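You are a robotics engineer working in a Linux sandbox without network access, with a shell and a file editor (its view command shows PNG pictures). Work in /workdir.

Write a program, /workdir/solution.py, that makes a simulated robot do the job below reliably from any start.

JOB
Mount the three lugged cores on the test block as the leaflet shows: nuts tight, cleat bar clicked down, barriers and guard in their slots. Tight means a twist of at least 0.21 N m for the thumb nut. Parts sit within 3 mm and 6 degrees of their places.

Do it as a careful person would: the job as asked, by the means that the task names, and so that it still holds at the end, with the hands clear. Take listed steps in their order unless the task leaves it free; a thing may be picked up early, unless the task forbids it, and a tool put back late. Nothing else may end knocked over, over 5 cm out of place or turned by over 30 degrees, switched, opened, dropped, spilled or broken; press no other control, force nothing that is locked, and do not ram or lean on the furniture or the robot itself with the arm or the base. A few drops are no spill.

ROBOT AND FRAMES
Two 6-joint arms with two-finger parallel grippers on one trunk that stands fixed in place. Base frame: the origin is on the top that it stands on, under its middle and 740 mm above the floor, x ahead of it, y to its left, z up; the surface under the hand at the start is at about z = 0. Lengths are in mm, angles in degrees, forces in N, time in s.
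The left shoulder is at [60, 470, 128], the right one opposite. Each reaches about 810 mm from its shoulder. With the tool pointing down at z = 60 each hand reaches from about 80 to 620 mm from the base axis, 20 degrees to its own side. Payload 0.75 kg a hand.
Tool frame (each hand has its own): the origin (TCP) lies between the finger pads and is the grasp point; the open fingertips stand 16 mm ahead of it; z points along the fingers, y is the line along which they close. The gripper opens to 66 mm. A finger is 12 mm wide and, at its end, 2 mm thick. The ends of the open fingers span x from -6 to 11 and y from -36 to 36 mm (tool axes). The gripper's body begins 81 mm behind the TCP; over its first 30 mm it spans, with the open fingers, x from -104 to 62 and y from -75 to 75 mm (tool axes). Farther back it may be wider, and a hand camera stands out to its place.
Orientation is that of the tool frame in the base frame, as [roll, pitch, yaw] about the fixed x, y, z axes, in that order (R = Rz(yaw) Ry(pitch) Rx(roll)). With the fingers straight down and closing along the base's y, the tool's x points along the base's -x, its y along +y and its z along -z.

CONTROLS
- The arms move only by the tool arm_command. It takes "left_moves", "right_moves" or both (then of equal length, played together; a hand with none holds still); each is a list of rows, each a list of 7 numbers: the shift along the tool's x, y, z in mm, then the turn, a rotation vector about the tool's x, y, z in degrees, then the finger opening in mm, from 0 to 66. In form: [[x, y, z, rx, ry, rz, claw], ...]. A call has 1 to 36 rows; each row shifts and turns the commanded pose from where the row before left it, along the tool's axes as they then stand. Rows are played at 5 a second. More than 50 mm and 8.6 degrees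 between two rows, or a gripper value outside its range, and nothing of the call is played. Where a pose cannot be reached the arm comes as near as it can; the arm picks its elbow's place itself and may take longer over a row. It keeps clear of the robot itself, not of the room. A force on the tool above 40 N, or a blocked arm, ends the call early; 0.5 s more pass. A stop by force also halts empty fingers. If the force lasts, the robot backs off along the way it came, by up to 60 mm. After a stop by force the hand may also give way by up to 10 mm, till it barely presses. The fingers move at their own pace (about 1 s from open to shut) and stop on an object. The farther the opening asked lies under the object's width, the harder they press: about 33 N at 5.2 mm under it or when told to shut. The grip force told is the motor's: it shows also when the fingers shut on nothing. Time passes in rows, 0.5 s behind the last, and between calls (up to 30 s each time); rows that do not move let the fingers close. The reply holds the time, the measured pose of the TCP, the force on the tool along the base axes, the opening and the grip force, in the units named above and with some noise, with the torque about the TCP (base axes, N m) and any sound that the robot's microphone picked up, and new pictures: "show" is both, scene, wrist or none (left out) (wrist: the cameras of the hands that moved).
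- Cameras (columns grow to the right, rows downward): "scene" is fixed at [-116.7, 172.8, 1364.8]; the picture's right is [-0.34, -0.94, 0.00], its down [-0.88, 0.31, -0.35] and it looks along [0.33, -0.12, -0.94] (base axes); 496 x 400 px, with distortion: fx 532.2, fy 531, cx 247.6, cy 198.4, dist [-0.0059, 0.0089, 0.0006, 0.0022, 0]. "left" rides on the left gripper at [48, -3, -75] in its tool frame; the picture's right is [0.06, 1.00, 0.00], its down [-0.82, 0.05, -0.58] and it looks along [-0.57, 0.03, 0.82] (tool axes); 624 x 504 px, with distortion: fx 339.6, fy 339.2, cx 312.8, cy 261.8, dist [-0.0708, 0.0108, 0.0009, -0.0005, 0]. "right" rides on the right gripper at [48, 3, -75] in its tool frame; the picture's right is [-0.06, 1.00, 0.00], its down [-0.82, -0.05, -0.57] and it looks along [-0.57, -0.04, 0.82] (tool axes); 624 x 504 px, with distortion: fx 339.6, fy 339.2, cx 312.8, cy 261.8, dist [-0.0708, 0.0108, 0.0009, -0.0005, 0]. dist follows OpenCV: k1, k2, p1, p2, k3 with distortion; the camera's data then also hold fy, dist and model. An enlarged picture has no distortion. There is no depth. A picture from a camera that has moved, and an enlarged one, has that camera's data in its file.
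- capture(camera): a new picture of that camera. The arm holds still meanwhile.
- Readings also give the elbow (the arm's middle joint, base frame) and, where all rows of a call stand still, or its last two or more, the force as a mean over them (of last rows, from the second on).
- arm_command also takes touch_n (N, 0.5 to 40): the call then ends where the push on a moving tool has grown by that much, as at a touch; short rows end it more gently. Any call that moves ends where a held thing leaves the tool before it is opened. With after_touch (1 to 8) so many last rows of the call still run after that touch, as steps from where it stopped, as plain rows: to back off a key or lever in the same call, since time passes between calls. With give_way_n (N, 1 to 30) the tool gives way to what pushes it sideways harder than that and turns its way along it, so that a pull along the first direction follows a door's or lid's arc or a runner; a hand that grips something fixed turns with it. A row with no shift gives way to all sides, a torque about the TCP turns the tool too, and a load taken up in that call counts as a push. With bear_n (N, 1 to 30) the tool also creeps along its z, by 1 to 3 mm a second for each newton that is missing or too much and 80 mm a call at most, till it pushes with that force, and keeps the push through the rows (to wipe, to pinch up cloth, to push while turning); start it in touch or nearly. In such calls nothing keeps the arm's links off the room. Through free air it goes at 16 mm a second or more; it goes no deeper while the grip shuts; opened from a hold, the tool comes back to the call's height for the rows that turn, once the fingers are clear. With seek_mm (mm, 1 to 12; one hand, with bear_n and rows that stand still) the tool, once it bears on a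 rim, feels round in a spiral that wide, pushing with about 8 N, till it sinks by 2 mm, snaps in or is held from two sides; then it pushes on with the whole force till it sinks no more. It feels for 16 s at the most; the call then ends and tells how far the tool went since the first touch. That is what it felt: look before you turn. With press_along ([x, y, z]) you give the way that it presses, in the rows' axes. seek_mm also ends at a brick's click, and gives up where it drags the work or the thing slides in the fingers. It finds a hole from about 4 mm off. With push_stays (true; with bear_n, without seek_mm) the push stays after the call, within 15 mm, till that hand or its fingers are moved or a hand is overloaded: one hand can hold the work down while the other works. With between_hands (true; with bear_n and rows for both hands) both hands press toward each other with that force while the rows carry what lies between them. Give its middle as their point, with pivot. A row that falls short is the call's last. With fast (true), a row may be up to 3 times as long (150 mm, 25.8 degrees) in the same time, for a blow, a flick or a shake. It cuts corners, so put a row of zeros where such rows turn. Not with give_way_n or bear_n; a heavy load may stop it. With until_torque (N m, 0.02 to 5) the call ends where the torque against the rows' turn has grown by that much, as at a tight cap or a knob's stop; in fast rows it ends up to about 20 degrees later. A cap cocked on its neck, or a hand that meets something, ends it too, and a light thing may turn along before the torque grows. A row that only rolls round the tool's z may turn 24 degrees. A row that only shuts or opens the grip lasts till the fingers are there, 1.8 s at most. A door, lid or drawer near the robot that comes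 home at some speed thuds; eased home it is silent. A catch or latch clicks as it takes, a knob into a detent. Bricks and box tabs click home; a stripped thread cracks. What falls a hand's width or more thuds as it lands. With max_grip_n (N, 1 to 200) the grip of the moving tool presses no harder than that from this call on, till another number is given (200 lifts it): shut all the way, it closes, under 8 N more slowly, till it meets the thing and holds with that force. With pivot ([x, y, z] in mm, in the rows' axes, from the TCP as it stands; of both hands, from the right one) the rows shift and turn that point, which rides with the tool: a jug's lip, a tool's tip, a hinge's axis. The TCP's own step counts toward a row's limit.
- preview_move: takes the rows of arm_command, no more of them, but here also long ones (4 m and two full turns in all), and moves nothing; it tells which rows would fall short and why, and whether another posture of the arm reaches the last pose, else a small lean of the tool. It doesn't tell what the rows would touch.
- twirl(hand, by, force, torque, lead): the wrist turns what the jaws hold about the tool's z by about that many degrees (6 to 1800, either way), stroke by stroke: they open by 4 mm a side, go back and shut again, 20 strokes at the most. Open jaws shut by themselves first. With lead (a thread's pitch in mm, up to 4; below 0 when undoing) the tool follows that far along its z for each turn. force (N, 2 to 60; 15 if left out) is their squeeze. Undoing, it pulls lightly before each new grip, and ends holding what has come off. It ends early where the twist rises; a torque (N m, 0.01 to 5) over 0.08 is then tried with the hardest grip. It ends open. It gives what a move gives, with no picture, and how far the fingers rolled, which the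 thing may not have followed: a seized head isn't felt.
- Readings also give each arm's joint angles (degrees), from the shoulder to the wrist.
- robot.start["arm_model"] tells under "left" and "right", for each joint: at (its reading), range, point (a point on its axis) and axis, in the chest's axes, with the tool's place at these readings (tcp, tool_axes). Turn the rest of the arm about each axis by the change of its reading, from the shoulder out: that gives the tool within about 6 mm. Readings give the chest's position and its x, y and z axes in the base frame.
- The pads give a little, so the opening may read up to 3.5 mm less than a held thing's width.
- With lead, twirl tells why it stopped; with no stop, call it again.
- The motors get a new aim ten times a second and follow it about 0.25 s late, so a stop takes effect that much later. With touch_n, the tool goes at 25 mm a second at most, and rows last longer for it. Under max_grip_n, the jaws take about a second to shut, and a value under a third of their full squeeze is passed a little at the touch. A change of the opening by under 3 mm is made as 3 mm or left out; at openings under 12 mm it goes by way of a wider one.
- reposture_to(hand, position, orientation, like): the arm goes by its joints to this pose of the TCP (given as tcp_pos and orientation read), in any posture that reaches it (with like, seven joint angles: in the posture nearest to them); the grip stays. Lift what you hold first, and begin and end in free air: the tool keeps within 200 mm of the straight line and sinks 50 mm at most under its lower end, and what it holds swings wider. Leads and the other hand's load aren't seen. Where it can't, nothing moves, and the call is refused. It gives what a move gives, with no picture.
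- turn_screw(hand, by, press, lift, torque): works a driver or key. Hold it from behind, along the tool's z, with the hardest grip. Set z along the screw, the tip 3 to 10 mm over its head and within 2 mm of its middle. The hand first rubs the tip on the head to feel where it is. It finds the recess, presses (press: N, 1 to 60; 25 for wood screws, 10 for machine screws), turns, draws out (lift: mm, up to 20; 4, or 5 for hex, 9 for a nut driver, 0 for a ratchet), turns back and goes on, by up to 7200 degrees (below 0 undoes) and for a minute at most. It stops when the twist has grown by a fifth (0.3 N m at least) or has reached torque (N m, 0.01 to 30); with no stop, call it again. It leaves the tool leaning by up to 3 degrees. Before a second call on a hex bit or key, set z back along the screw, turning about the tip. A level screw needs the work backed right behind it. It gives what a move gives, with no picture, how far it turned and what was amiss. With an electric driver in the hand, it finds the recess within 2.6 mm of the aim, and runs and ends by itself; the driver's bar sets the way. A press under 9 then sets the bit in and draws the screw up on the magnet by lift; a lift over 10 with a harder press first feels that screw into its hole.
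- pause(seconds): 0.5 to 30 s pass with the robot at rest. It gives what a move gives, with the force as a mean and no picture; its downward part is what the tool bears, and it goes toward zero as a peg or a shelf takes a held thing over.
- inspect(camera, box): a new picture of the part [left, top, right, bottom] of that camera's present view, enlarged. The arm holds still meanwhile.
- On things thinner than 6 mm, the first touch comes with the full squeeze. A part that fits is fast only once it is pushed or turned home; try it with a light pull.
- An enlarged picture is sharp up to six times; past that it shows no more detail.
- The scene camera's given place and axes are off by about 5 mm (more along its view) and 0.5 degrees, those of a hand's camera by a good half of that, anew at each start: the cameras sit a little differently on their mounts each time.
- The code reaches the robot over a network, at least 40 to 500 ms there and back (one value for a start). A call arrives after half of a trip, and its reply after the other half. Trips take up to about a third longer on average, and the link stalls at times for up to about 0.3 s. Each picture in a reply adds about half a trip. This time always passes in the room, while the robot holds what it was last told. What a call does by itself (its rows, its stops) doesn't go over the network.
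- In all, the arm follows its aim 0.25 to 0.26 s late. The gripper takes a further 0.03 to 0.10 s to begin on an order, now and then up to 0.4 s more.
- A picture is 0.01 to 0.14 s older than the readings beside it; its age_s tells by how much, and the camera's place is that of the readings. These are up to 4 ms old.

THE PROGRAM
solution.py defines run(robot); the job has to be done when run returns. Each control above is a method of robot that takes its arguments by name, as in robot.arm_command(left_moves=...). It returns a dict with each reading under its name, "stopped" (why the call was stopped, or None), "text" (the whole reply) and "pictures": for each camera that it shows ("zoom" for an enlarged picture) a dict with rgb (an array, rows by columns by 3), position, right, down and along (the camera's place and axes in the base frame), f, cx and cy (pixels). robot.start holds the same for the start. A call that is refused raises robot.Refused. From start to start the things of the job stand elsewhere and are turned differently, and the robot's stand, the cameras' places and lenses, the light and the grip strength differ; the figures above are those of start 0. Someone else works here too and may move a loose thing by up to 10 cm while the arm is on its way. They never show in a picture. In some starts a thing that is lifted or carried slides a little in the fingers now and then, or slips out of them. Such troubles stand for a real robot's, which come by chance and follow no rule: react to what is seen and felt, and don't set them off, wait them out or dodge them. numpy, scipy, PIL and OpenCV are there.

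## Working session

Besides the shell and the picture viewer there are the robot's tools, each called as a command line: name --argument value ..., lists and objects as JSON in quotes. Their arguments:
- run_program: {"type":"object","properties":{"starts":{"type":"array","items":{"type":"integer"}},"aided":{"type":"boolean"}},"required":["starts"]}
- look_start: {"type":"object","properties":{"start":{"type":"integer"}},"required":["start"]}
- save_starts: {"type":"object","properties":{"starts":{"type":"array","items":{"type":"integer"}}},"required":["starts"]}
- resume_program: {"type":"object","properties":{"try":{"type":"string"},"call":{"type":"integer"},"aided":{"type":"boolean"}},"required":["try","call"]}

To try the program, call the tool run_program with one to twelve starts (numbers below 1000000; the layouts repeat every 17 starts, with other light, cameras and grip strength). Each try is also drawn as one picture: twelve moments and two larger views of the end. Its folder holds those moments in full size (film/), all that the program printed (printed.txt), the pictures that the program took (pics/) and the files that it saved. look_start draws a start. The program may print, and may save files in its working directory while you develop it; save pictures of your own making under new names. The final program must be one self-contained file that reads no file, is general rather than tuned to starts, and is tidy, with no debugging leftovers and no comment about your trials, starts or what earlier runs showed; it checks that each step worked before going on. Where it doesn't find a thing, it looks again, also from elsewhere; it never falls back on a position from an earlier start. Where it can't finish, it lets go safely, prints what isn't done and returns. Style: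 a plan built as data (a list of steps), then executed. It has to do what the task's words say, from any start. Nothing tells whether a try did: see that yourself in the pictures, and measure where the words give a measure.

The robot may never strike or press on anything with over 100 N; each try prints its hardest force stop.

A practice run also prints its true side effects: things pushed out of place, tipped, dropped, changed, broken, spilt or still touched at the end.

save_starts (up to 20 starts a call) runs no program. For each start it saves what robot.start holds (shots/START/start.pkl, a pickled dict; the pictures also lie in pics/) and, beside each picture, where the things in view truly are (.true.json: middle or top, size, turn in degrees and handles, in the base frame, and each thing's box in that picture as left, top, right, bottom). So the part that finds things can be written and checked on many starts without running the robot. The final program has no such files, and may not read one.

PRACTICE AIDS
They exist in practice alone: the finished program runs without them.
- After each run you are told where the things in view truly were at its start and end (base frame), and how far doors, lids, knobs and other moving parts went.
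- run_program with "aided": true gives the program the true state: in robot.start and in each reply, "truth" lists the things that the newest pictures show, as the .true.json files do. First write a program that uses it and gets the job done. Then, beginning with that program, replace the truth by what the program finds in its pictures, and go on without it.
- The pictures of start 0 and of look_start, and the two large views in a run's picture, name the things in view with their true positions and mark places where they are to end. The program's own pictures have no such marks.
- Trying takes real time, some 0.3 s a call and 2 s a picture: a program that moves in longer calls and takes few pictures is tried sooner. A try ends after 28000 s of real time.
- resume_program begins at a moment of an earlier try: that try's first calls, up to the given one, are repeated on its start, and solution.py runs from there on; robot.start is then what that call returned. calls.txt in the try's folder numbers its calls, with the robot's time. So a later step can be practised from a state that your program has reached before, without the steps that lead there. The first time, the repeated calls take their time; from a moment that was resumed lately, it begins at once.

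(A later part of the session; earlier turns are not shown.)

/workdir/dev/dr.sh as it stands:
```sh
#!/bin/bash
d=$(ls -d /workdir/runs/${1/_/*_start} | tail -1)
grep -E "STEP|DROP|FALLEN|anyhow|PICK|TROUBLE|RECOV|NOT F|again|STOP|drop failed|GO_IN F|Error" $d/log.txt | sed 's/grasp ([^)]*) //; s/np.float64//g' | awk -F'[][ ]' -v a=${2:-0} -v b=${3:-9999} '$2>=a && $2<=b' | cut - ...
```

```bash
cd /workdir; dev/dr.sh 038_8
```

```text
[57 172] STEP thumb nut
[57 172] PICK thumb nut right cost 0.2 0.2 open 51 51 (173.8 -146.9 0.0 | 30.0 t0.0) -> (170.0 -160.0 0.0 | 45.0 t0.0) 
[72 204] DROP thumb nut (338.6 -160.4 107.9 | -103.9 t23.0)
[84 240] FALLEN thumb nut (207.5 -26.5 16.0) -> None True ('truth', [([204.0, -11.0, 9.0], 0), ([162.0, -244.0, 9.0], 0), ([313.0, -203.0, 21.0], 180)])
[91 265] FALLEN thumb nut (168.4 -259.1 16.0) -> None True ('truth', [([204.0, -11.0, 9.0], 0), ([162.0, -244.0, 9.0], 0), ([313.0, -203.0, 21.0], 180)])
[99 292] FALLEN thumb nut (360.0 184.0 16.0) -> None True ('truth', [([204.0, -11.0, 9.0], 0), ([162.0, -244.0, 9.0], 0), ([313.0, -203.0, 21.0], 180)])
[109 322]  anyhow thumb nut* [104, 106, 109] 70 (314.8 -201.7 30.5 | 172.9 t177.5) 186 200
[109 322] FALLEN thumb nut (319.0 -189.5 16.0) -> (314.8 -201.7 30.5 | 172.9 t177.5) True ('truth', [313.0, -203.0, 21.0], 180, '(314.6 -202.0 22.5)')
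[109 322] PICK thumb nut right cost 4.9 0.8 open 40 40 (314.8 -201.7 30.5 | -172.1 t177.5) -> (374.4 -352.3 14.4 | 60.0 t90.0) RELAY
[119 371] TROUBLE in pick_up : the fingers didn't close on the thumb nut
[121 376] again: the fingers didn't close on the thumb nut
[130 403]  anyhow thumb nut* [125, 127, 130] 70 (314.0 -201.6 30.5 | -54.7 t177.4) 170 185
[130 403] FALLEN thumb nut (314.2 -202.8 21.5) -> (314.0 -201.6 30.5 | -54.7 t177.4) True ('truth', [312.0, -203.0, 21.0], 180, '(313.8 -201.9 22.5)')
[130 403] PICK thumb nut right cost 5.5 0.8 open 40 40 (314.0 -201.6 30.5 | 35.3 t177.4) -> (374.4 -352.3 14.4 | -120.0 t90.0) RELAY
[141 454] TROUBLE in pick_up : the fingers didn't close on the thumb nut
[143 459] again: the fingers didn't close on the thumb nut
[152 486]  anyhow thumb nut* [147, 149, 152] 70 (313.1 -200.7 6.7 | 54.3 t6.9) 91 122
[152 486] FALLEN thumb nut (313.5 -203.0 21.2) -> (313.1 -200.7 6.7 | 54.3 t6.9) True ('truth', [311.0, -203.0, 21.0], 180, '(312.6 -201.5 14.7)')
[152 486] again: neither hand can get at the fallen thumb nut
[154 509] again: neither hand can get at the fallen thumb nut
[154 509] STEP red core
[154 509] PICK red core left cost 0.7 0.2 open 40 40 (209.2 411.2 0.0 | 132.9 t0.0) -> (250.0 400.0 0.0 | 30.0 t0.0) 
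[156 528] TROUBLE in sight_part : the red core is no longer where it was
[156 528] drop failed the red core is no longer where it was
[162 544] RECOVERED red core (260.7 486.4 -0.1 | 137.9 t0.4)
[162 544] STEP barrier
[162 544] PICK barrier right cost 0.1 0.3 open 26 26 (266.6 -267.8 12.5 | -110.6 t0.8) -> (372.8 -36.9 12.0 | -90.2 t0.0) 
[165 552] TROUBLE in sight_part : the barrier is no longer where it was
[165 552] drop failed the barrier is no longer where it was
[169 562] RECOVERED barrier (264.2 -272.0 11.5 | 68.4 t1.5)
[169 562] STEP thumb nut
[169 562] PICK thumb nut right cost 0.3 0.4 open 51 51 (206.9 -9.3 0.0 | 1.0 t0.0) -> (170.0 -80.0 0.0 | -15.0 t0.0) 
[182 592] DROP thumb nut (383.4 -102.9 121.5 | -109.2 t29.9)
[194 626]  anyhow thumb nut* [189, 191, 194] 70 (409.1 -176.8 0.7 | -108.0 t1.1) 193 204
[194 626] FALLEN thumb nut (412.0 -182.0 16.0) -> (409.1 -176.8 0.2 | -108.0 t1.1) False ('truth', [408.0, -178.0, 9.0], 0, '(409.2 -177.0 8.2)')
[194 626] RECOVERED thumb nut (409.1 -176.8 0.2 | -108.0 t1.1)
[194 626] STEP blue core
[194 626] PICK blue core left cost 0.0 0.1 open 40 40 (334.4 269.9 0.0 | -95.0 t0.0) -> (290.0 280.0 0.0 | 120.0 t0.0) 
[208 665] DROP blue core (327.4 69.7 160.4 | -138.8 t51.3)
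[220 700]  anyhow blue core* [215, 217, 220] 70 (270.0 143.7 9.0 | -152.9 t6.1) 273 321
[220 700] FALLEN blue core (256.9 170.0 16.0) -> (270.0 143.7 7.3 | -152.9 t6.1) True ('truth', [267.0, 145.0, 17.0], 7, '(269.8 144.5 14.8)')
[220 700] PICK blue core left cost 0.6 0.4 open 32 40 (270.0 143.7 7.3 | -152.9 t6.1) -> (170.0 200.0 -0.2 | 150.0 t0.0) RELAY
[252 774]  anyhow blue core* [247, 249, 252] 70 (169.3 199.4 0.1 | 150.1 t3.2) 283 337
[252 774] FALLEN blue core (170.6 199.7 7.4) -> (169.3 199.4 0.2 | 150.1 t3.2) False ('truth', [168.0, 200.0, 9.0], 0, '(169.6 199.2 7.7)')
[252 774] RECOVERED blue core (169.3 199.4 0.2 | 150.1 t3.2)
[252 774] STEP cleat bar
[252 774] PICK cleat bar right cost 0.4 0.2 open 38 38 (482.9 -97.1 0.0 | 70.9 t0.0) -> (410.0 -320.0 0.0 | 60.0 t0.0) 
[269 824] DROP cleat bar (187.3 -344.6 153.6 | -152.1 t37.7)
[282 863]  anyhow cleat bar* [277, 279, 282] 70 (175.3 -348.3 0.8 | -2.9 t0.3) 562 605
[282 863] FALLEN cleat bar (176.2 -350.4 16.0) -> (175.3 -348.3 -0.0 | -2.9 t0.3) False ('truth', [175.0, -350.0, 12.0], 0, '(175.3 -348.4 11.2)')
[282 863] RECOVERED cleat bar (175.3 -348.3 -0.0 | -2.9 t0.3)
[282 863] STEP guard
[282 863] PICK guard left cost 0.1 0.1 open 38 38 (497.3 391.3 0.0 | 73.7 t0.0) -> (370.0 400.0 0.0 | 60.0 t0.0) 
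[297 910] DROP guard (162.8 281.4 159.1 | -64.3 t25.1)
[308 941]  anyhow guard* [304, 306, 308] 70 (197.3 240.8 0.5 | 132.8 t0.2) 415 533
[314 967]  anyhow guard* [310, 312, 314] 70 (197.5 241.1 0.1 | -47.2 t0.1) 504 590
[314 967] FALLEN guard (197.1 240.7 45.8) -> (197.5 241.1 0.1 | -47.2 t0.1) False ('truth', [196.0, 241.0, 47.0], 0, '(197.5 241.0 45.6)')
[314 967] FALLEN guard (144.8 281.6 16.0) -> (197.5 241.1 0.1 | -47.2 t0.1) False ('truth', [196.0, 241.0, 47.0], 0, '(197.5 241.0 45.6)')
[314 967] RECOVERED guard (197.5 241.1 0.1 | -47.2 t0.1)
```

```bash
cd /workdir; wc -l src/*; cat solution.py; cat src/a_geometry.py src/b_vision.py
```

```text
   164 src/a_geometry.py
   413 src/b_vision.py
   204 src/c_shapes.py
   231 src/d_hand.py
   168 src/e_parts.py
   131 src/f_ways.py
    38 src/g_calibration.py
   333 src/h_bench.py
   140 src/i_routes.py
   210 src/j_handling.py
    91 src/j_tighten.py
   116 src/k_job.py
  2239 total
exec(open('/workdir/dev/harness.py').read()); exec(open('/workdir/dev/drops.py').read())
def run(robot): experiment(robot,[NUT,CORES['red'],BARRIER,NUT,CORES['blue'],BAR,GUARD])
"""Mounts three lugged cores on the test block, as the leaflet shows.

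The block is found from above and then serves as the target on which both arms and their cameras
are calibrated. Parts are found by colour and located by fitting edge models to the pictures.
PLAN lists the leaflet's steps; each is fetched, fitted and checked before the next one begins.
Lengths are in mm, angles in degrees, and poses are 4 x 4 matrices.
"""
import copy
import itertools
from dataclasses import dataclass, field, replace
from functools import cache, cached_property

import cv2
import numpy as np
from scipy import ndimage
from scipy.optimize import least_squares
from scipy.spatial.transform import Rotation

# ------------------------------------------------------------------------------------- geometry

X, Y, Z = np.eye(3)
NONE = np.zeros(3)


def unit(v):
    v = np.asarray(v, float)
    return v / np.maximum(np.linalg.norm(v, axis=-1, keepdims=True), 1e-9)


def grid(*axes):
    """All combinations of the values along each axis, as rows."""
    return np.stack(np.meshgrid(*axes, indexing="ij"), -1).reshape(-1, len(axes)).astype(float)


def corners_of(boxes):
    return np.array([grid(*np.transpose(box)) for box in boxes])


def shift(x=0.0, y=0.0, z=0.0):
    pose = np.eye(4)
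    pose[:3, 3] = x, y, z
    return pose


def turn(axis, degrees):
    """Rotation about the x, y or z axis (0, 1, 2)."""
    i, j = (axis + 1) % 3, (axis + 2) % 3
    c, s = np.cos(np.radians(degrees)), np.sin(np.radians(degrees))
    pose = np.eye(4)
    pose[i, i], pose[i, j], pose[j, i], pose[j, j] = c, -s, s, c
    return pose


def level(x, y, z, yaw):
    return shift(x, y, z) @ turn(2, yaw)


def inverse(pose):
    out = np.eye(4)
    out[:3, :3] = pose[:3, :3].T
    out[:3, 3] = -pose[:3, :3].T @ pose[:3, 3]
    return out


def apply(pose, points):
    return np.asarray(points, float) @ pose[:3, :3].T + pose[:3, 3]


def to_pose(twist):
    """Pose from a shift and a rotation vector."""
    pose = shift(*twist[:3])
    pose[:3, :3] = cv2.Rodrigues(np.radians(np.asarray(twist[3:], float)))[0]
    return pose


def to_twist(pose):
    return np.r_[pose[:3, 3], Rotation.from_matrix(pose[:3, :3]).as_rotvec(degrees=True)]


def between(a, b):
    """Shift and turn from pose a to pose b, along a's axes."""
    return to_twist(inverse(a) @ b)


def gap(a, b):
    """Distance and angle between two poses."""
    twist = between(a, b)
    return np.linalg.norm(twist[:3]), np.linalg.norm(twist[3:])


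def yaw_of(pose):
    return np.degrees(np.arctan2(pose[1, 0] - pose[0, 1], pose[0, 0] + pose[1, 1]))


def tilt_of(pose):
    return np.degrees(np.arccos(np.clip(pose[2, 2], -1, 1)))


def wrap(degrees, period=360.0):
    return (degrees + period / 2) % period - period / 2


def sureness(mm, degrees):
    """Information matrix of a pose that is known to within so many mm and degrees."""
    return np.diag(1 / np.r_[np.broadcast_to(mm, 3), np.broadcast_to(degrees, 3)] ** 2)


# ----------------------------------------------------------------------------------- kinematics

UPPER_ARM = np.array([59.55, 0.0, 300.0])
FOREARM = 300.0
HAND_LENGTH = 199.8
JOINT_RANGE = np.array([[-76.3, -70, 22, -120, 8, -172], [63, 67, 165, 120, 123, 172]])


def arm_frames(shoulder, joints):
    """Frames at the shoulder (two), elbow, wrist (two) and TCP; joint i turns frame i."""
    waist = shift(*shoulder) @ turn(2, joints[0])
    upper = waist @ turn(1, joints[1])
    elbow = upper @ shift(*UPPER_ARM) @ turn(1, joints[2])
    roll = elbow @ shift(z=FOREARM) @ turn(2, joints[3])
    wrist = roll @ turn(1, joints[4])
    return waist, upper, elbow, roll, wrist, wrist @ turn(2, joints[5]) @ shift(z=HAND_LENGTH)


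def arm_jacobian(frames, point):
    """Shift of a point of the tool, and the tool's turn, for one degree of each joint."""
    axes = np.array([frame[:3, k] for frame, k in zip(frames, (2, 1, 1, 2, 1, 2))])
    levers = point - np.array([frame[:3, 3] for frame in frames])
    return np.c_[np.cross(axes, levers) * np.pi / 180, axes].T


def wrist_jacobian(joints):
    """Shift of the wrist for one degree of each of the three big joints."""
    frames = arm_frames(NONE, joints)
    return arm_jacobian(frames, frames[4][:3, 3])[:3, :3]


def arm_loads(joints):
    """The torque, in N m, that the arm's own weight puts on each joint."""
    frames, loads = arm_frames(NONE, joints), np.zeros(6)
    for link, kg, middle in ((1, 0.8, UPPER_ARM / 2), (2, 0.65, FOREARM / 2 * Z), (4, 1.0, 82 * Z)):
        rise = arm_jacobian(frames, apply(frames[link], middle))[2, :link + 1] * 0.18 / np.pi
        loads[:link + 1] -= 9.8 * kg * rise
    return loads


def arm_joints(shoulder, pose):
    """Joint angles, elbow up, that bring the TCP to the pose; None if it is too far away."""
    wrist = pose[:3, 3] - HAND_LENGTH * pose[:3, 2] - shoulder
    upper, bend = np.linalg.norm(UPPER_ARM), np.arctan2(UPPER_ARM[0], UPPER_ARM[2])
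    cosine = (wrist @ wrist - upper ** 2 - FOREARM ** 2) / (2 * upper * FOREARM)
    if abs(cosine) > 1:
        return None
    elbow = np.arccos(cosine)
    lean = (np.arctan2(np.hypot(*wrist[:2]), wrist[2])
            - np.arctan2(FOREARM * np.sin(elbow), upper + FOREARM * cosine))
    arm = np.degrees([np.arctan2(wrist[1], wrist[0]), lean - bend, elbow + bend])
    rest = (turn(2, arm[0]) @ turn(1, arm[1] + arm[2])).T @ pose
    return np.r_[arm, np.degrees([np.arctan2(rest[1, 2], rest[0, 2]),
                                  np.arccos(np.clip(rest[2, 2], -1, 1)),
                                  np.arctan2(rest[2, 1], -rest[2, 0])])]


# ------------------------------------------------------------------------------------- pictures

def ramp(values, zero, one):
    return np.clip((values - zero) / (one - zero), 0, 1)


class Picture:
    """A picture with its lens and the camera's pose in the base frame."""

    def __init__(self, data, table=None):
        self.table = table
        self.image = np.asarray(data["rgb"], np.float32)
        self.height, self.width = self.image.shape[:2]
        self.focal = np.array([data["f"], data.get("fy", data["f"])], float)
        self.centre = np.array([data["cx"], data["cy"]], float)
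        self.distortion = np.asarray(data.get("dist", np.zeros(5)), float)
        left, _, right = np.linalg.svd(np.array([data["right"], data["down"], data["along"]]).T)
        self.pose = shift(*data["position"])
        self.pose[:3, :3] = left @ right
        self.hidden = np.zeros((self.height, self.width), np.uint8)

    def project(self, points):
        """Pixels of points given in the camera's frame."""
        depth = np.maximum(points[..., 2], 1.0)
        x, y = np.clip(points[..., 0] / depth, -1.6, 1.6), np.clip(points[..., 1] / depth, -1.6, 1.6)
        k1, k2, p1, p2, k3 = self.distortion
        r2 = x * x + y * y
        scale = 1 + r2 * (k1 + r2 * (k2 + r2 * k3))
        bent = np.stack([x * scale + 2 * p1 * x * y + p2 * (r2 + 2 * x * x),
                         y * scale + p1 * (r2 + 2 * y * y) + 2 * p2 * x * y], -1)
        return bent * self.focal + self.centre

    def pixels(self, points):
        """Pixels of points given in the base frame."""
        return self.project(apply(inverse(self.pose), points))

    def shows(self, pixels, margin=3):
        u, v = np.round(pixels[..., 0]).astype(int), np.round(pixels[..., 1]).astype(int)
        inside = (u >= margin) & (u < self.width - margin) & (v >= margin) & (v < self.height - margin)
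        return inside & (self.hidden[v.clip(0, self.height - 1), u.clip(0, self.width - 1)] == 0)

    def colours(self, pixels):
        grid = pixels.astype(np.float32)
        return cv2.remap(self.image, grid[..., 0], grid[..., 1], cv2.INTER_LINEAR,
                         borderMode=cv2.BORDER_REPLICATE)

    def hide(self, bodies):
        """Marks convex bodies, given by their corners in the base frame, as hiding the view."""
        for corners in apply(inverse(self.pose), bodies):
            if corners[:, 2].min() > 10:
                hull = cv2.convexHull(np.round(self.project(corners)).astype(np.int32))
                cv2.fillConvexPoly(self.hidden, hull, 1)

    def without(self, bodies):
        """A copy with some more bodies masked."""
        picture = copy.copy(self)
        picture.hidden = self.hidden.copy()
        picture.hide(bodies)
        return picture

    def table_colour(self):
        """The commonest of the bright colours where the table is in view."""
        pixels = self.pixels(grid(np.arange(60, 480, 6), np.arange(-450, 450, 6), [0]))
        colours = self.colours(pixels[self.shows(pixels)][None])[0]
        return np.median(colours[colours[:, 1] > 0.65 * np.percentile(colours[:, 1], 90)], axis=0)

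    @cached_property
    def paints(self):
        """For each paint, how much each pixel looks like it, judged against the table's colour."""
        r, g, b = np.log(cv2.GaussianBlur(self.image, (0, 0), 0.6) / self.table + 0.04).transpose(2, 0, 1)
        red, blue, light = r - g, b - g, (r + g + b) / 3
        green = ramp(red, -0.08, -0.22) * ramp(blue, 0.25, 0.1)
        wood = ramp(red, 0.03, 0.09) * ramp(red, 0.36, 0.26) * ramp(blue, -0.45, -0.3) * ramp(light, -0.05, -0.15)
        return {"red": ramp(red, 0.3, 0.6) * ramp(r, -0.7, -0.45),
                "yellow": ramp(0.4 * light - blue, 0.07, 0.2) * ramp(red, 0.55, 0.4) * ramp(red, -0.25, -0.1),
                "blue": ramp(blue, 0.25, 0.45) * ramp(red, -0.08, -0.22),
                "green": green, "wood": wood, "wood or green": np.minimum(wood + green, 1),
                "dark": ramp(light, -0.22, -0.42),
                "black": ramp(light, -0.3, -0.55) * ramp(abs(red + 0.05), 0.3, 0.17) * ramp(blue, -0.2, -0.05),
                "white": ramp(blue, 0.025, 0.075) * ramp(light, -0.45, -0.25) * ramp(abs(red), 0.3, 0.2)}


# ---------------------------------------------------------------------------------- edge models

BRIGHT, DARK, EITHER = np.ones(3), -np.ones(3), NONE


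class Shape:
    """Points along the visible edges of a rigid thing, and boxes that fill it, in its own frame.

    Each point has a tangent, an outward direction, the colour step expected from outside to
    inside, and the normals of the two faces that meet there. An outline point counts where just
    one of these faces is seen, any other point where both are. A point with a radius stands for
    the outline of a tube round it.
    """

    def __init__(self, skin=0.0):
        self.skin = skin
        self.table = np.zeros((0, 20))
        self.boxes = np.zeros((0, 2, 3))
        self.spots = []

    def add(self, points, tangent, out, step, faces, outline=False, radius=0.0):
        columns = [np.broadcast_to(v, points.shape) for v in (points, tangent, out, unit(step), *faces)]
        extra = np.broadcast_to([float(outline), radius], (len(points), 2))
        self.table = np.vstack([self.table, np.hstack(columns + [extra])])

    def line(self, a, b, count, out, step, faces=(Z, Z), outline=False, radius=0.0):
        a, b = np.array(a, float), np.array(b, float)
        points = a + (b - a) * np.linspace(0, 1, count + 2)[1:-1, None]
        self.add(points, unit(b - a), out, step, faces, outline, radius)

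    def rectangle(self, centre, half, counts, step, face=Z):
        for along, across in ((0, 1), (1, 0)):
            for sign in (-1, 1):
                out, reach = sign * np.eye(3)[across], half[along] * np.eye(3)[along]
                middle = np.array(centre) + half[across] * out
                self.line(middle - reach, middle + reach, counts[along], out, step, (face, face))

    def ring(self, centre, radius, count, step, axis=Z, slopes=(0, 0), outline=False):
        """A circle where two faces meet, whose normals lean outward from the axis by so many degrees."""
        first = unit(np.cross(axis, (0.3, 0.5, 0.8)))
        angles = np.linspace(0, 2 * np.pi, count, endpoint=False)[:, None]
        radial = np.cos(angles) * first + np.sin(angles) * np.cross(axis, first)
        faces = [np.cos(slope) * axis + np.sin(slope) * radial for slope in np.radians(slopes)]
        self.add(np.array(centre) + radius * radial, np.cross(axis, radial), sum(faces) if outline else radial,
                 step, faces, outline)

    def tube(self, a, b, radius, count, step):
        self.line(a, b, count, NONE, step, (NONE, NONE), radius=radius)
        self.line(b, a, count, NONE, step, (NONE, NONE), radius=radius)

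    def slab(self, low, high, counts, step, chamfer=0.0):
        """The outline of a box with chamfered edges, with so many points along x, y and z."""
        middle, half, axes = np.add(low, high) / 2, np.subtract(high, low) / 2, np.eye(3)
        for along, first, second in itertools.permutations(range(3)):
            for a, b in itertools.product((-1, 1), repeat=2):
                face, other = a * axes[first], b * axes[second]
                centre = middle + half[first] * face + (half[second] - chamfer) * other
                reach = (half[along] - chamfer) * axes[along]
                self.line(centre - reach, centre + reach, counts[along], face + other, step,
                          (face, unit(face + other)), True)
        self.fill(np.add(low, chamfer), np.subtract(high, chamfer))

    def fill(self, low, high):
        self.boxes = np.concatenate([self.boxes, [[low, high]]])

    @property
    def bulk(self):
        """Boxes that take in the whole thing."""
        return self.boxes + [[-self.skin], [self.skin]]

    @property
    def outer_box(self):
        return np.array([[self.bulk.min((0, 1)), self.bulk.max((0, 1))]])

    def paint(self, paint, weight, xs, ys, z):
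        """Spots that show a paint, or with a weight below zero, that don't."""
        points = grid(xs, ys, [z])
        self.spots += [(paint, weight / len(points), point) for point in points]

    @property
    def main_paints(self):
        totals = {}
        for paint, weight, _ in self.spots:
            totals[paint] = totals.get(paint, 0) + max(weight, 0)
        return [paint for paint, total in totals.items() if total > 0.25]

    def heights(self, pose):
        """The heights of the lowest and the highest edge point."""
        z = apply(pose, self.table[:, :3])[:, 2]
        girth = self.table[:, 19] * np.sqrt(np.maximum(1 - (self.table[:, 3:6] @ pose[2, :3]) ** 2, 0))
        return (z - girth).min(), (z + girth).max()

    def edges(self, eye):
        """Edge points, their outward directions and which of them face an eye."""
        points, tangent, out, _, first, second = np.split(self.table[:, :18], 6, axis=1)
        outline, radius = self.table[:, 18] > 0, self.table[:, 19:]
        ray = points - eye
        across = ray - tangent * np.sum(ray * tangent, 1, keepdims=True)
        sine = np.minimum(radius / np.linalg.norm(across, axis=1, keepdims=True), 0.9)
        side = unit(np.cross(tangent, ray)) * np.sqrt(1 - sine ** 2) - unit(across) * sine
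        a, b = -np.sum(unit(ray) * first, 1), -np.sum(unit(ray) * second, 1)
        facing = np.where(outline, a * b < 0, np.minimum(a, b) > 0.12) | (radius[:, 0] > 0)
        return points + radius * side, np.where(radius > 0, side, out), facing

    def covers(self, eye, points, grow):
        """Which points lie behind this thing, as seen from an eye."""
        ray = eye - points
        length = np.linalg.norm(ray, axis=1)
        ray = unit(ray) + 1e-9
        a = (self.boxes[:, None, 0] - grow - points) / ray
        b = (self.boxes[:, None, 1] + grow - points) / ray
        enter, leave = np.minimum(a, b).max(2), np.maximum(a, b).min(2)
        return ((leave > np.maximum(enter, 1.5)) & (enter < length)).any(0)


@dataclass
class Fit:
    """A pose fitted to pictures: how many edge points were in view, and how many were met."""
    pose: np.ndarray
    seen: int = 0
    met: int = 0
    information: np.ndarray = None

    @property
    def share(self):
        return self.met / max(self.seen, 1)

    @property
    def merit(self):
        return self.met * self.share

    def pixels_from(self, pose):
        """About how many pixels the edges lie from where another pose has them."""
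        twist = between(pose, self.pose)
        return 0.8 * np.sqrt(twist @ self.information @ twist / max(self.met, 1))


def seen_from(information, frame):
    """The information about a thing's pose, from what is known along the axes of a frame on it."""
    axes, to_frame = frame[:3, :3].T, np.zeros((6, 6))
    to_frame[:3, :3] = to_frame[3:, 3:] = axes
    to_frame[:3, 3:] = axes @ np.cross(np.eye(3), frame[:3, 3]).T * np.pi / 180
    return to_frame.T @ information @ to_frame


def edges_in_view(shape, pose, picture, others=()):
    """Rows, points, pixels and pixel normals of the shape's edge points that a picture shows."""
    to_camera = inverse(picture.pose) @ pose
    eye = inverse(to_camera)[:3, 3]
    points, out, facing = shape.edges(eye)
    rows = np.flatnonzero(facing)
    seen = apply(to_camera, points[rows])
    rows = rows[(seen[:, 2] > 15) & picture.shows(picture.project(seen))]
    rows = rows[~shape.covers(eye, points[rows], -0.3)]
    for other, place in others:
        there = inverse(place)
        rows = rows[~other.covers(apply(there, picture.pose[:3, 3]), apply(there @ pose, points[rows]), 1.0)]
    points = points[rows]
    pixels, ahead, outside = (picture.project(apply(to_camera, points + 0.1 * d))
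                              for d in (NONE, shape.table[rows, 3:6], out[rows]))
    normals = unit(ahead - pixels)[:, ::-1] * (1, -1)
    normals *= np.where(np.sum(normals * (outside - pixels), 1) < 0, -1, 1)[:, None]
    return rows, points, pixels, normals


def nearest_steps(picture, pixels, normals, steps, reach):
    """Offset along each normal to the likeliest colour step of the expected kind, and its strength."""
    offsets = np.arange(-reach - 1.5, reach + 1.6, 0.5)
    line = pixels[:, None] + offsets[:, None] * normals[:, None]
    aside = (normals[:, ::-1] * (1, -1))[:, None]
    profile = sum(picture.colours(line + k * aside) for k in (-1, 0, 1)) / 3
    change, offsets = profile[:, :-4] - profile[:, 4:], offsets[2:-2]
    height = np.where(steps.any(1)[:, None], np.sum(change * steps[:, None], 2), np.linalg.norm(change, axis=2))
    strength = height / (np.linalg.norm(profile[:, :-4] + profile[:, 4:], axis=2) / 2 + 60)
    peak = np.zeros(height.shape, bool)
    peak[:, 1:-1] = (height[:, 1:-1] >= height[:, :-2]) & (height[:, 1:-1] > height[:, 2:])
    merit = np.sqrt(np.where(peak & (strength > 0.04), strength, 0)) * np.exp(-0.5 * (offsets / reach) ** 2)
    i, j = np.arange(len(pixels)), merit.argmax(1).clip(1, len(offsets) - 2)
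    before, top, after = height[i, j - 1], height[i, j], height[i, j + 1]
    fine = np.clip(0.5 * (before - after) / np.minimum(before - 2 * top + after, -1e-6), -1, 1)
    return offsets[j] + 0.5 * fine, np.where(merit[i, j] > 0, strength[i, j], 0)


def edge_jacobian(picture, to_camera, points, normals):
    """Pixels along the normals for each mm and degree that the thing moves along its own axes."""
    seen = apply(to_camera, points)
    pixels = picture.project(seen)
    slope = np.stack([np.sum((picture.project(seen + 0.01 * axis) - pixels) * normals, 1) / 0.01
                      for axis in to_camera[:3, :3].T], 1)
    return pixels, np.c_[slope, np.cross(points, slope) * np.pi / 180]


def fit_shape(shape, pictures, guess, prior, reaches=(8, 5, 3, 2), others=(), start=None):
    """Moves a shape from a guess, which is as sure as the prior, onto the edges in the pictures."""
    pose = guess if start is None else start
    for reach in reaches:
        matches = []
        for picture in pictures:
            rows, points, pixels, normals = edges_in_view(shape, pose, picture, others)
            if len(rows):
                offsets, strength = nearest_steps(picture, pixels, normals, shape.table[rows, 9:12], reach)
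                matches.append((picture, points, pixels + offsets[:, None] * normals, normals, strength))
        if not matches:
            return Fit(pose)
        strength = np.concatenate([match[4] for match in matches])
        for limit in np.geomspace(1.5 * reach, max(reach / 2.5, 1.1), 3):
            errors, slopes = [], []
            for picture, points, targets, normals, _ in matches:
                pixels, slope = edge_jacobian(picture, inverse(picture.pose) @ pose, points, normals)
                errors.append(np.sum((targets - pixels) * normals, 1))
                slopes.append(slope)
            errors, slopes = np.concatenate(errors), np.concatenate(slopes)
            weights = (np.minimum(strength / 0.12, 1) * np.maximum(1 - (errors / limit) ** 2, 0) ** 2
                       / max(0.8, limit / 2.5) ** 2)
            information = slopes.T @ (slopes * weights[:, None])
            pull = slopes.T @ (weights * errors) - prior @ between(guess, pose)
            pose = pose @ to_pose(np.linalg.solve(information + prior, pull))
    return Fit(pose, len(errors), int(np.sum((strength > 0) & (abs(errors) < 1.1))), information)


# --------------------------------------------------------------------------------- colour search

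def paint_scores(shape, picture, low, high, step, yaws, z):
    """Scores of a level shape at each yaw and place of a grid, and how much of it is in view."""
    border = int(max(np.hypot(*point[:2]) for _, _, point in shape.spots) / step) + 2
    counts = np.round(np.subtract(high, low) / step).astype(int) + 1
    xs, ys = (low[k] + step * np.arange(-border, counts[k] + border) for k in (0, 1))
    layers = {}
    for paint, height in {(paint, point[2]) for paint, _, point in shape.spots}:
        pixels = picture.pixels(grid(xs, ys, [z + height])).reshape(len(xs), len(ys), 2).astype(np.float32)
        shown = picture.shows(pixels).astype(np.float32)
        layers[paint, height] = np.stack([cv2.remap(picture.paints[paint].astype(np.float32), pixels, None,
                                                    cv2.INTER_LINEAR) * shown, shown])
    sums = np.zeros((len(yaws), 2, *counts), np.float32)
    for total, yaw in zip(sums, yaws):
        places = apply(turn(2, yaw), [point for _, _, point in shape.spots])[:, :2]
        for (paint, weight, point), (i, j) in zip(shape.spots, np.round(places / step).astype(int) + border):
            layer = layers[paint, point[2]][:, i:i + counts[0], j:j + counts[1]]
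            total += np.float32([weight, max(weight, 0)])[:, None, None] * layer
    return sums[:, 0], sums[:, 1]


def find_shape(shape, picture, low, high, step, yaws, z=0.0, count=1):
    """The likeliest level poses of a shape between two corners, each with its score, best first."""
    def rate(*area):
        score, shown = paint_scores(shape, picture, *area, z)
        return score / (0.3 + 0.7 * np.maximum(shown, 0.3))

    scores, found = rate(low, high, step, yaws), []
    for _ in range(count):
        k, i, j = np.unravel_index(scores.argmax(), scores.shape)
        corner, fine_yaws = np.add(low, (step * (i - 1), step * (j - 1))), yaws[k] + np.arange(-4, 5)
        fine = rate(corner, corner + 2 * step, step / 3, fine_yaws)
        fine = cv2.blur(fine.transpose(1, 2, 0), (3, 3)).transpose(2, 0, 1) - 1e-4 * abs(np.arange(-4, 5))[:, None, None]
        m, a, b = np.unravel_index(fine.argmax(), fine.shape)
        found.append((float(fine.max()), level(*corner + np.multiply((a, b), step / 3), z, fine_yaws[m])))
        near = int(26 / step)
        scores[:, max(i - near, 0):i + near + 1, max(j - near, 0):j + near + 1] = -1
    return sorted(found, key=lambda item: -item[0])



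def paint_at(pictures, paint, points):
    """How well the pictures that have a clear view of each point agree that it shows a paint."""
    total = views = 0
    for picture in pictures:
        pixels = picture.pixels(points)
        u, v = np.moveaxis(np.round(pixels).astype(int).clip(0, (picture.width - 1, picture.height - 1)), -1, 0)
        clear = picture.shows(pixels)
        total, views = total + clear * picture.paints[paint][v, u], views + clear
    return (total / np.maximum(views, min(len(pictures), 2))) ** 2


def paint_blobs(shape, pictures, low, high):
    """Paints and points of the patches of a box that show one of a shape's paints, largest first."""
    axes = [np.arange(a, b + 1, 4) for a, b in zip(low, high)]
    points, blobs = grid(*axes), []
    for paint in shape.main_paints:
        painted = paint_at(pictures, paint, points).reshape([len(axis) for axis in axes]) > 0.3
        labels = ndimage.label(painted, np.ones((3, 3, 3)))[0].ravel()
        blobs += [(paint, points[labels == label]) for label in np.flatnonzero(np.bincount(labels) > 7) if label]
    return sorted(blobs, key=lambda blob: -len(blob[1]))


def poses_on_blob(shape, pictures, blob, rests, count=70, swarm=1600):
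    """Differing poses that put a shape's paints where the pictures have them.

    A swarm of poses climbs toward a better match; half of them lie in one of the given ways on the
    table, and the others in any way.
    """
    random, middle = np.random.default_rng(0), shape.outer_box[0].mean(0)
    paints, weights, spots = (np.array(column) for column in zip(*shape.spots))
    spots, level_ones = spots - middle, np.arange(swarm) < swarm // 2

    def rate(turns, places):
        points = places[:, None] + spots @ turns.transpose(0, 2, 1)
        lowest = (places[:, None, 2] + turns[:, 2] @ (corners_of(shape.boxes).reshape(-1, 3) - middle).T).min(1)
        return np.minimum(lowest + 2, 0) / 20 + sum(
            paint_at(pictures, paint, points[:, paints == paint]) @ weights[paints == paint] for paint in set(paints))

    lying = np.array([turn(2, random.uniform(0, 360)) @ rests[k % len(rests)] for k in range(swarm)])
    turns = np.where(level_ones[:, None, None], lying[:, :3, :3], Rotation.random(swarm, random).as_matrix())
    anchors = random.choice(spots[(paints == blob[0]) & (weights > 0)], swarm)
    places = random.choice(blob[1], swarm) - (turns @ anchors[..., None])[..., 0]
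    places[level_ones, 2] = lying[level_ones, 2] @ np.r_[middle, 1]
    scores, freedom = rate(turns, places), np.where(level_ones[:, None], (12, 12, 0, 0, 0, 20), (9, 9, 9, 15, 15, 15))
    for scale in np.geomspace(1, 0.1, 30):
        steps = random.normal(size=(swarm, 6)) * freedom * scale
        tried = Rotation.from_rotvec(steps[:, 3:], degrees=True).as_matrix() @ turns, places + steps[:, :3]
        rated = rate(*tried)
        better = rated > scores
        turns[better], places[better], scores[better] = tried[0][better], tried[1][better], rated[better]
    marks, poses = np.c_[places / 14, turns[..., 2] / 0.3], []
    while len(poses) < count and scores.max() > 0.1:
        best = scores.argmax()
        poses.append(shift(*places[best] - turns[best] @ middle))
        poses[-1][:3, :3] = turns[best]
        scores[np.linalg.norm(marks - marks[best], axis=1) < 1] = 0
    return poses


def fit_anyhow(shape, pictures, starts, others):
    """The best fit from many starts, tried again from all round that one."""
    random, middle = np.random.default_rng(0), shift(*shape.outer_box[0].mean(0))
    prior = seen_from(sureness(10, 20), middle)
    fits = [fit_shape(shape, pictures, start, prior, (12, 8, 5, 3, 2), others) for start in starts]
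    for _ in range(3):
        fits.sort(key=lambda fit: -fit.merit)
        fits += [fit_shape(shape, pictures, fit.pose @ middle @ to_pose(random.normal(size=6) * (2, 2, 2, 8, 8, 8))
                           @ inverse(middle), prior, (8, 5, 3, 2, 2), others) for fit in fits[:4] * 2]
    return max(fits, key=lambda fit: fit.merit, default=Fit(np.eye(4)))
```

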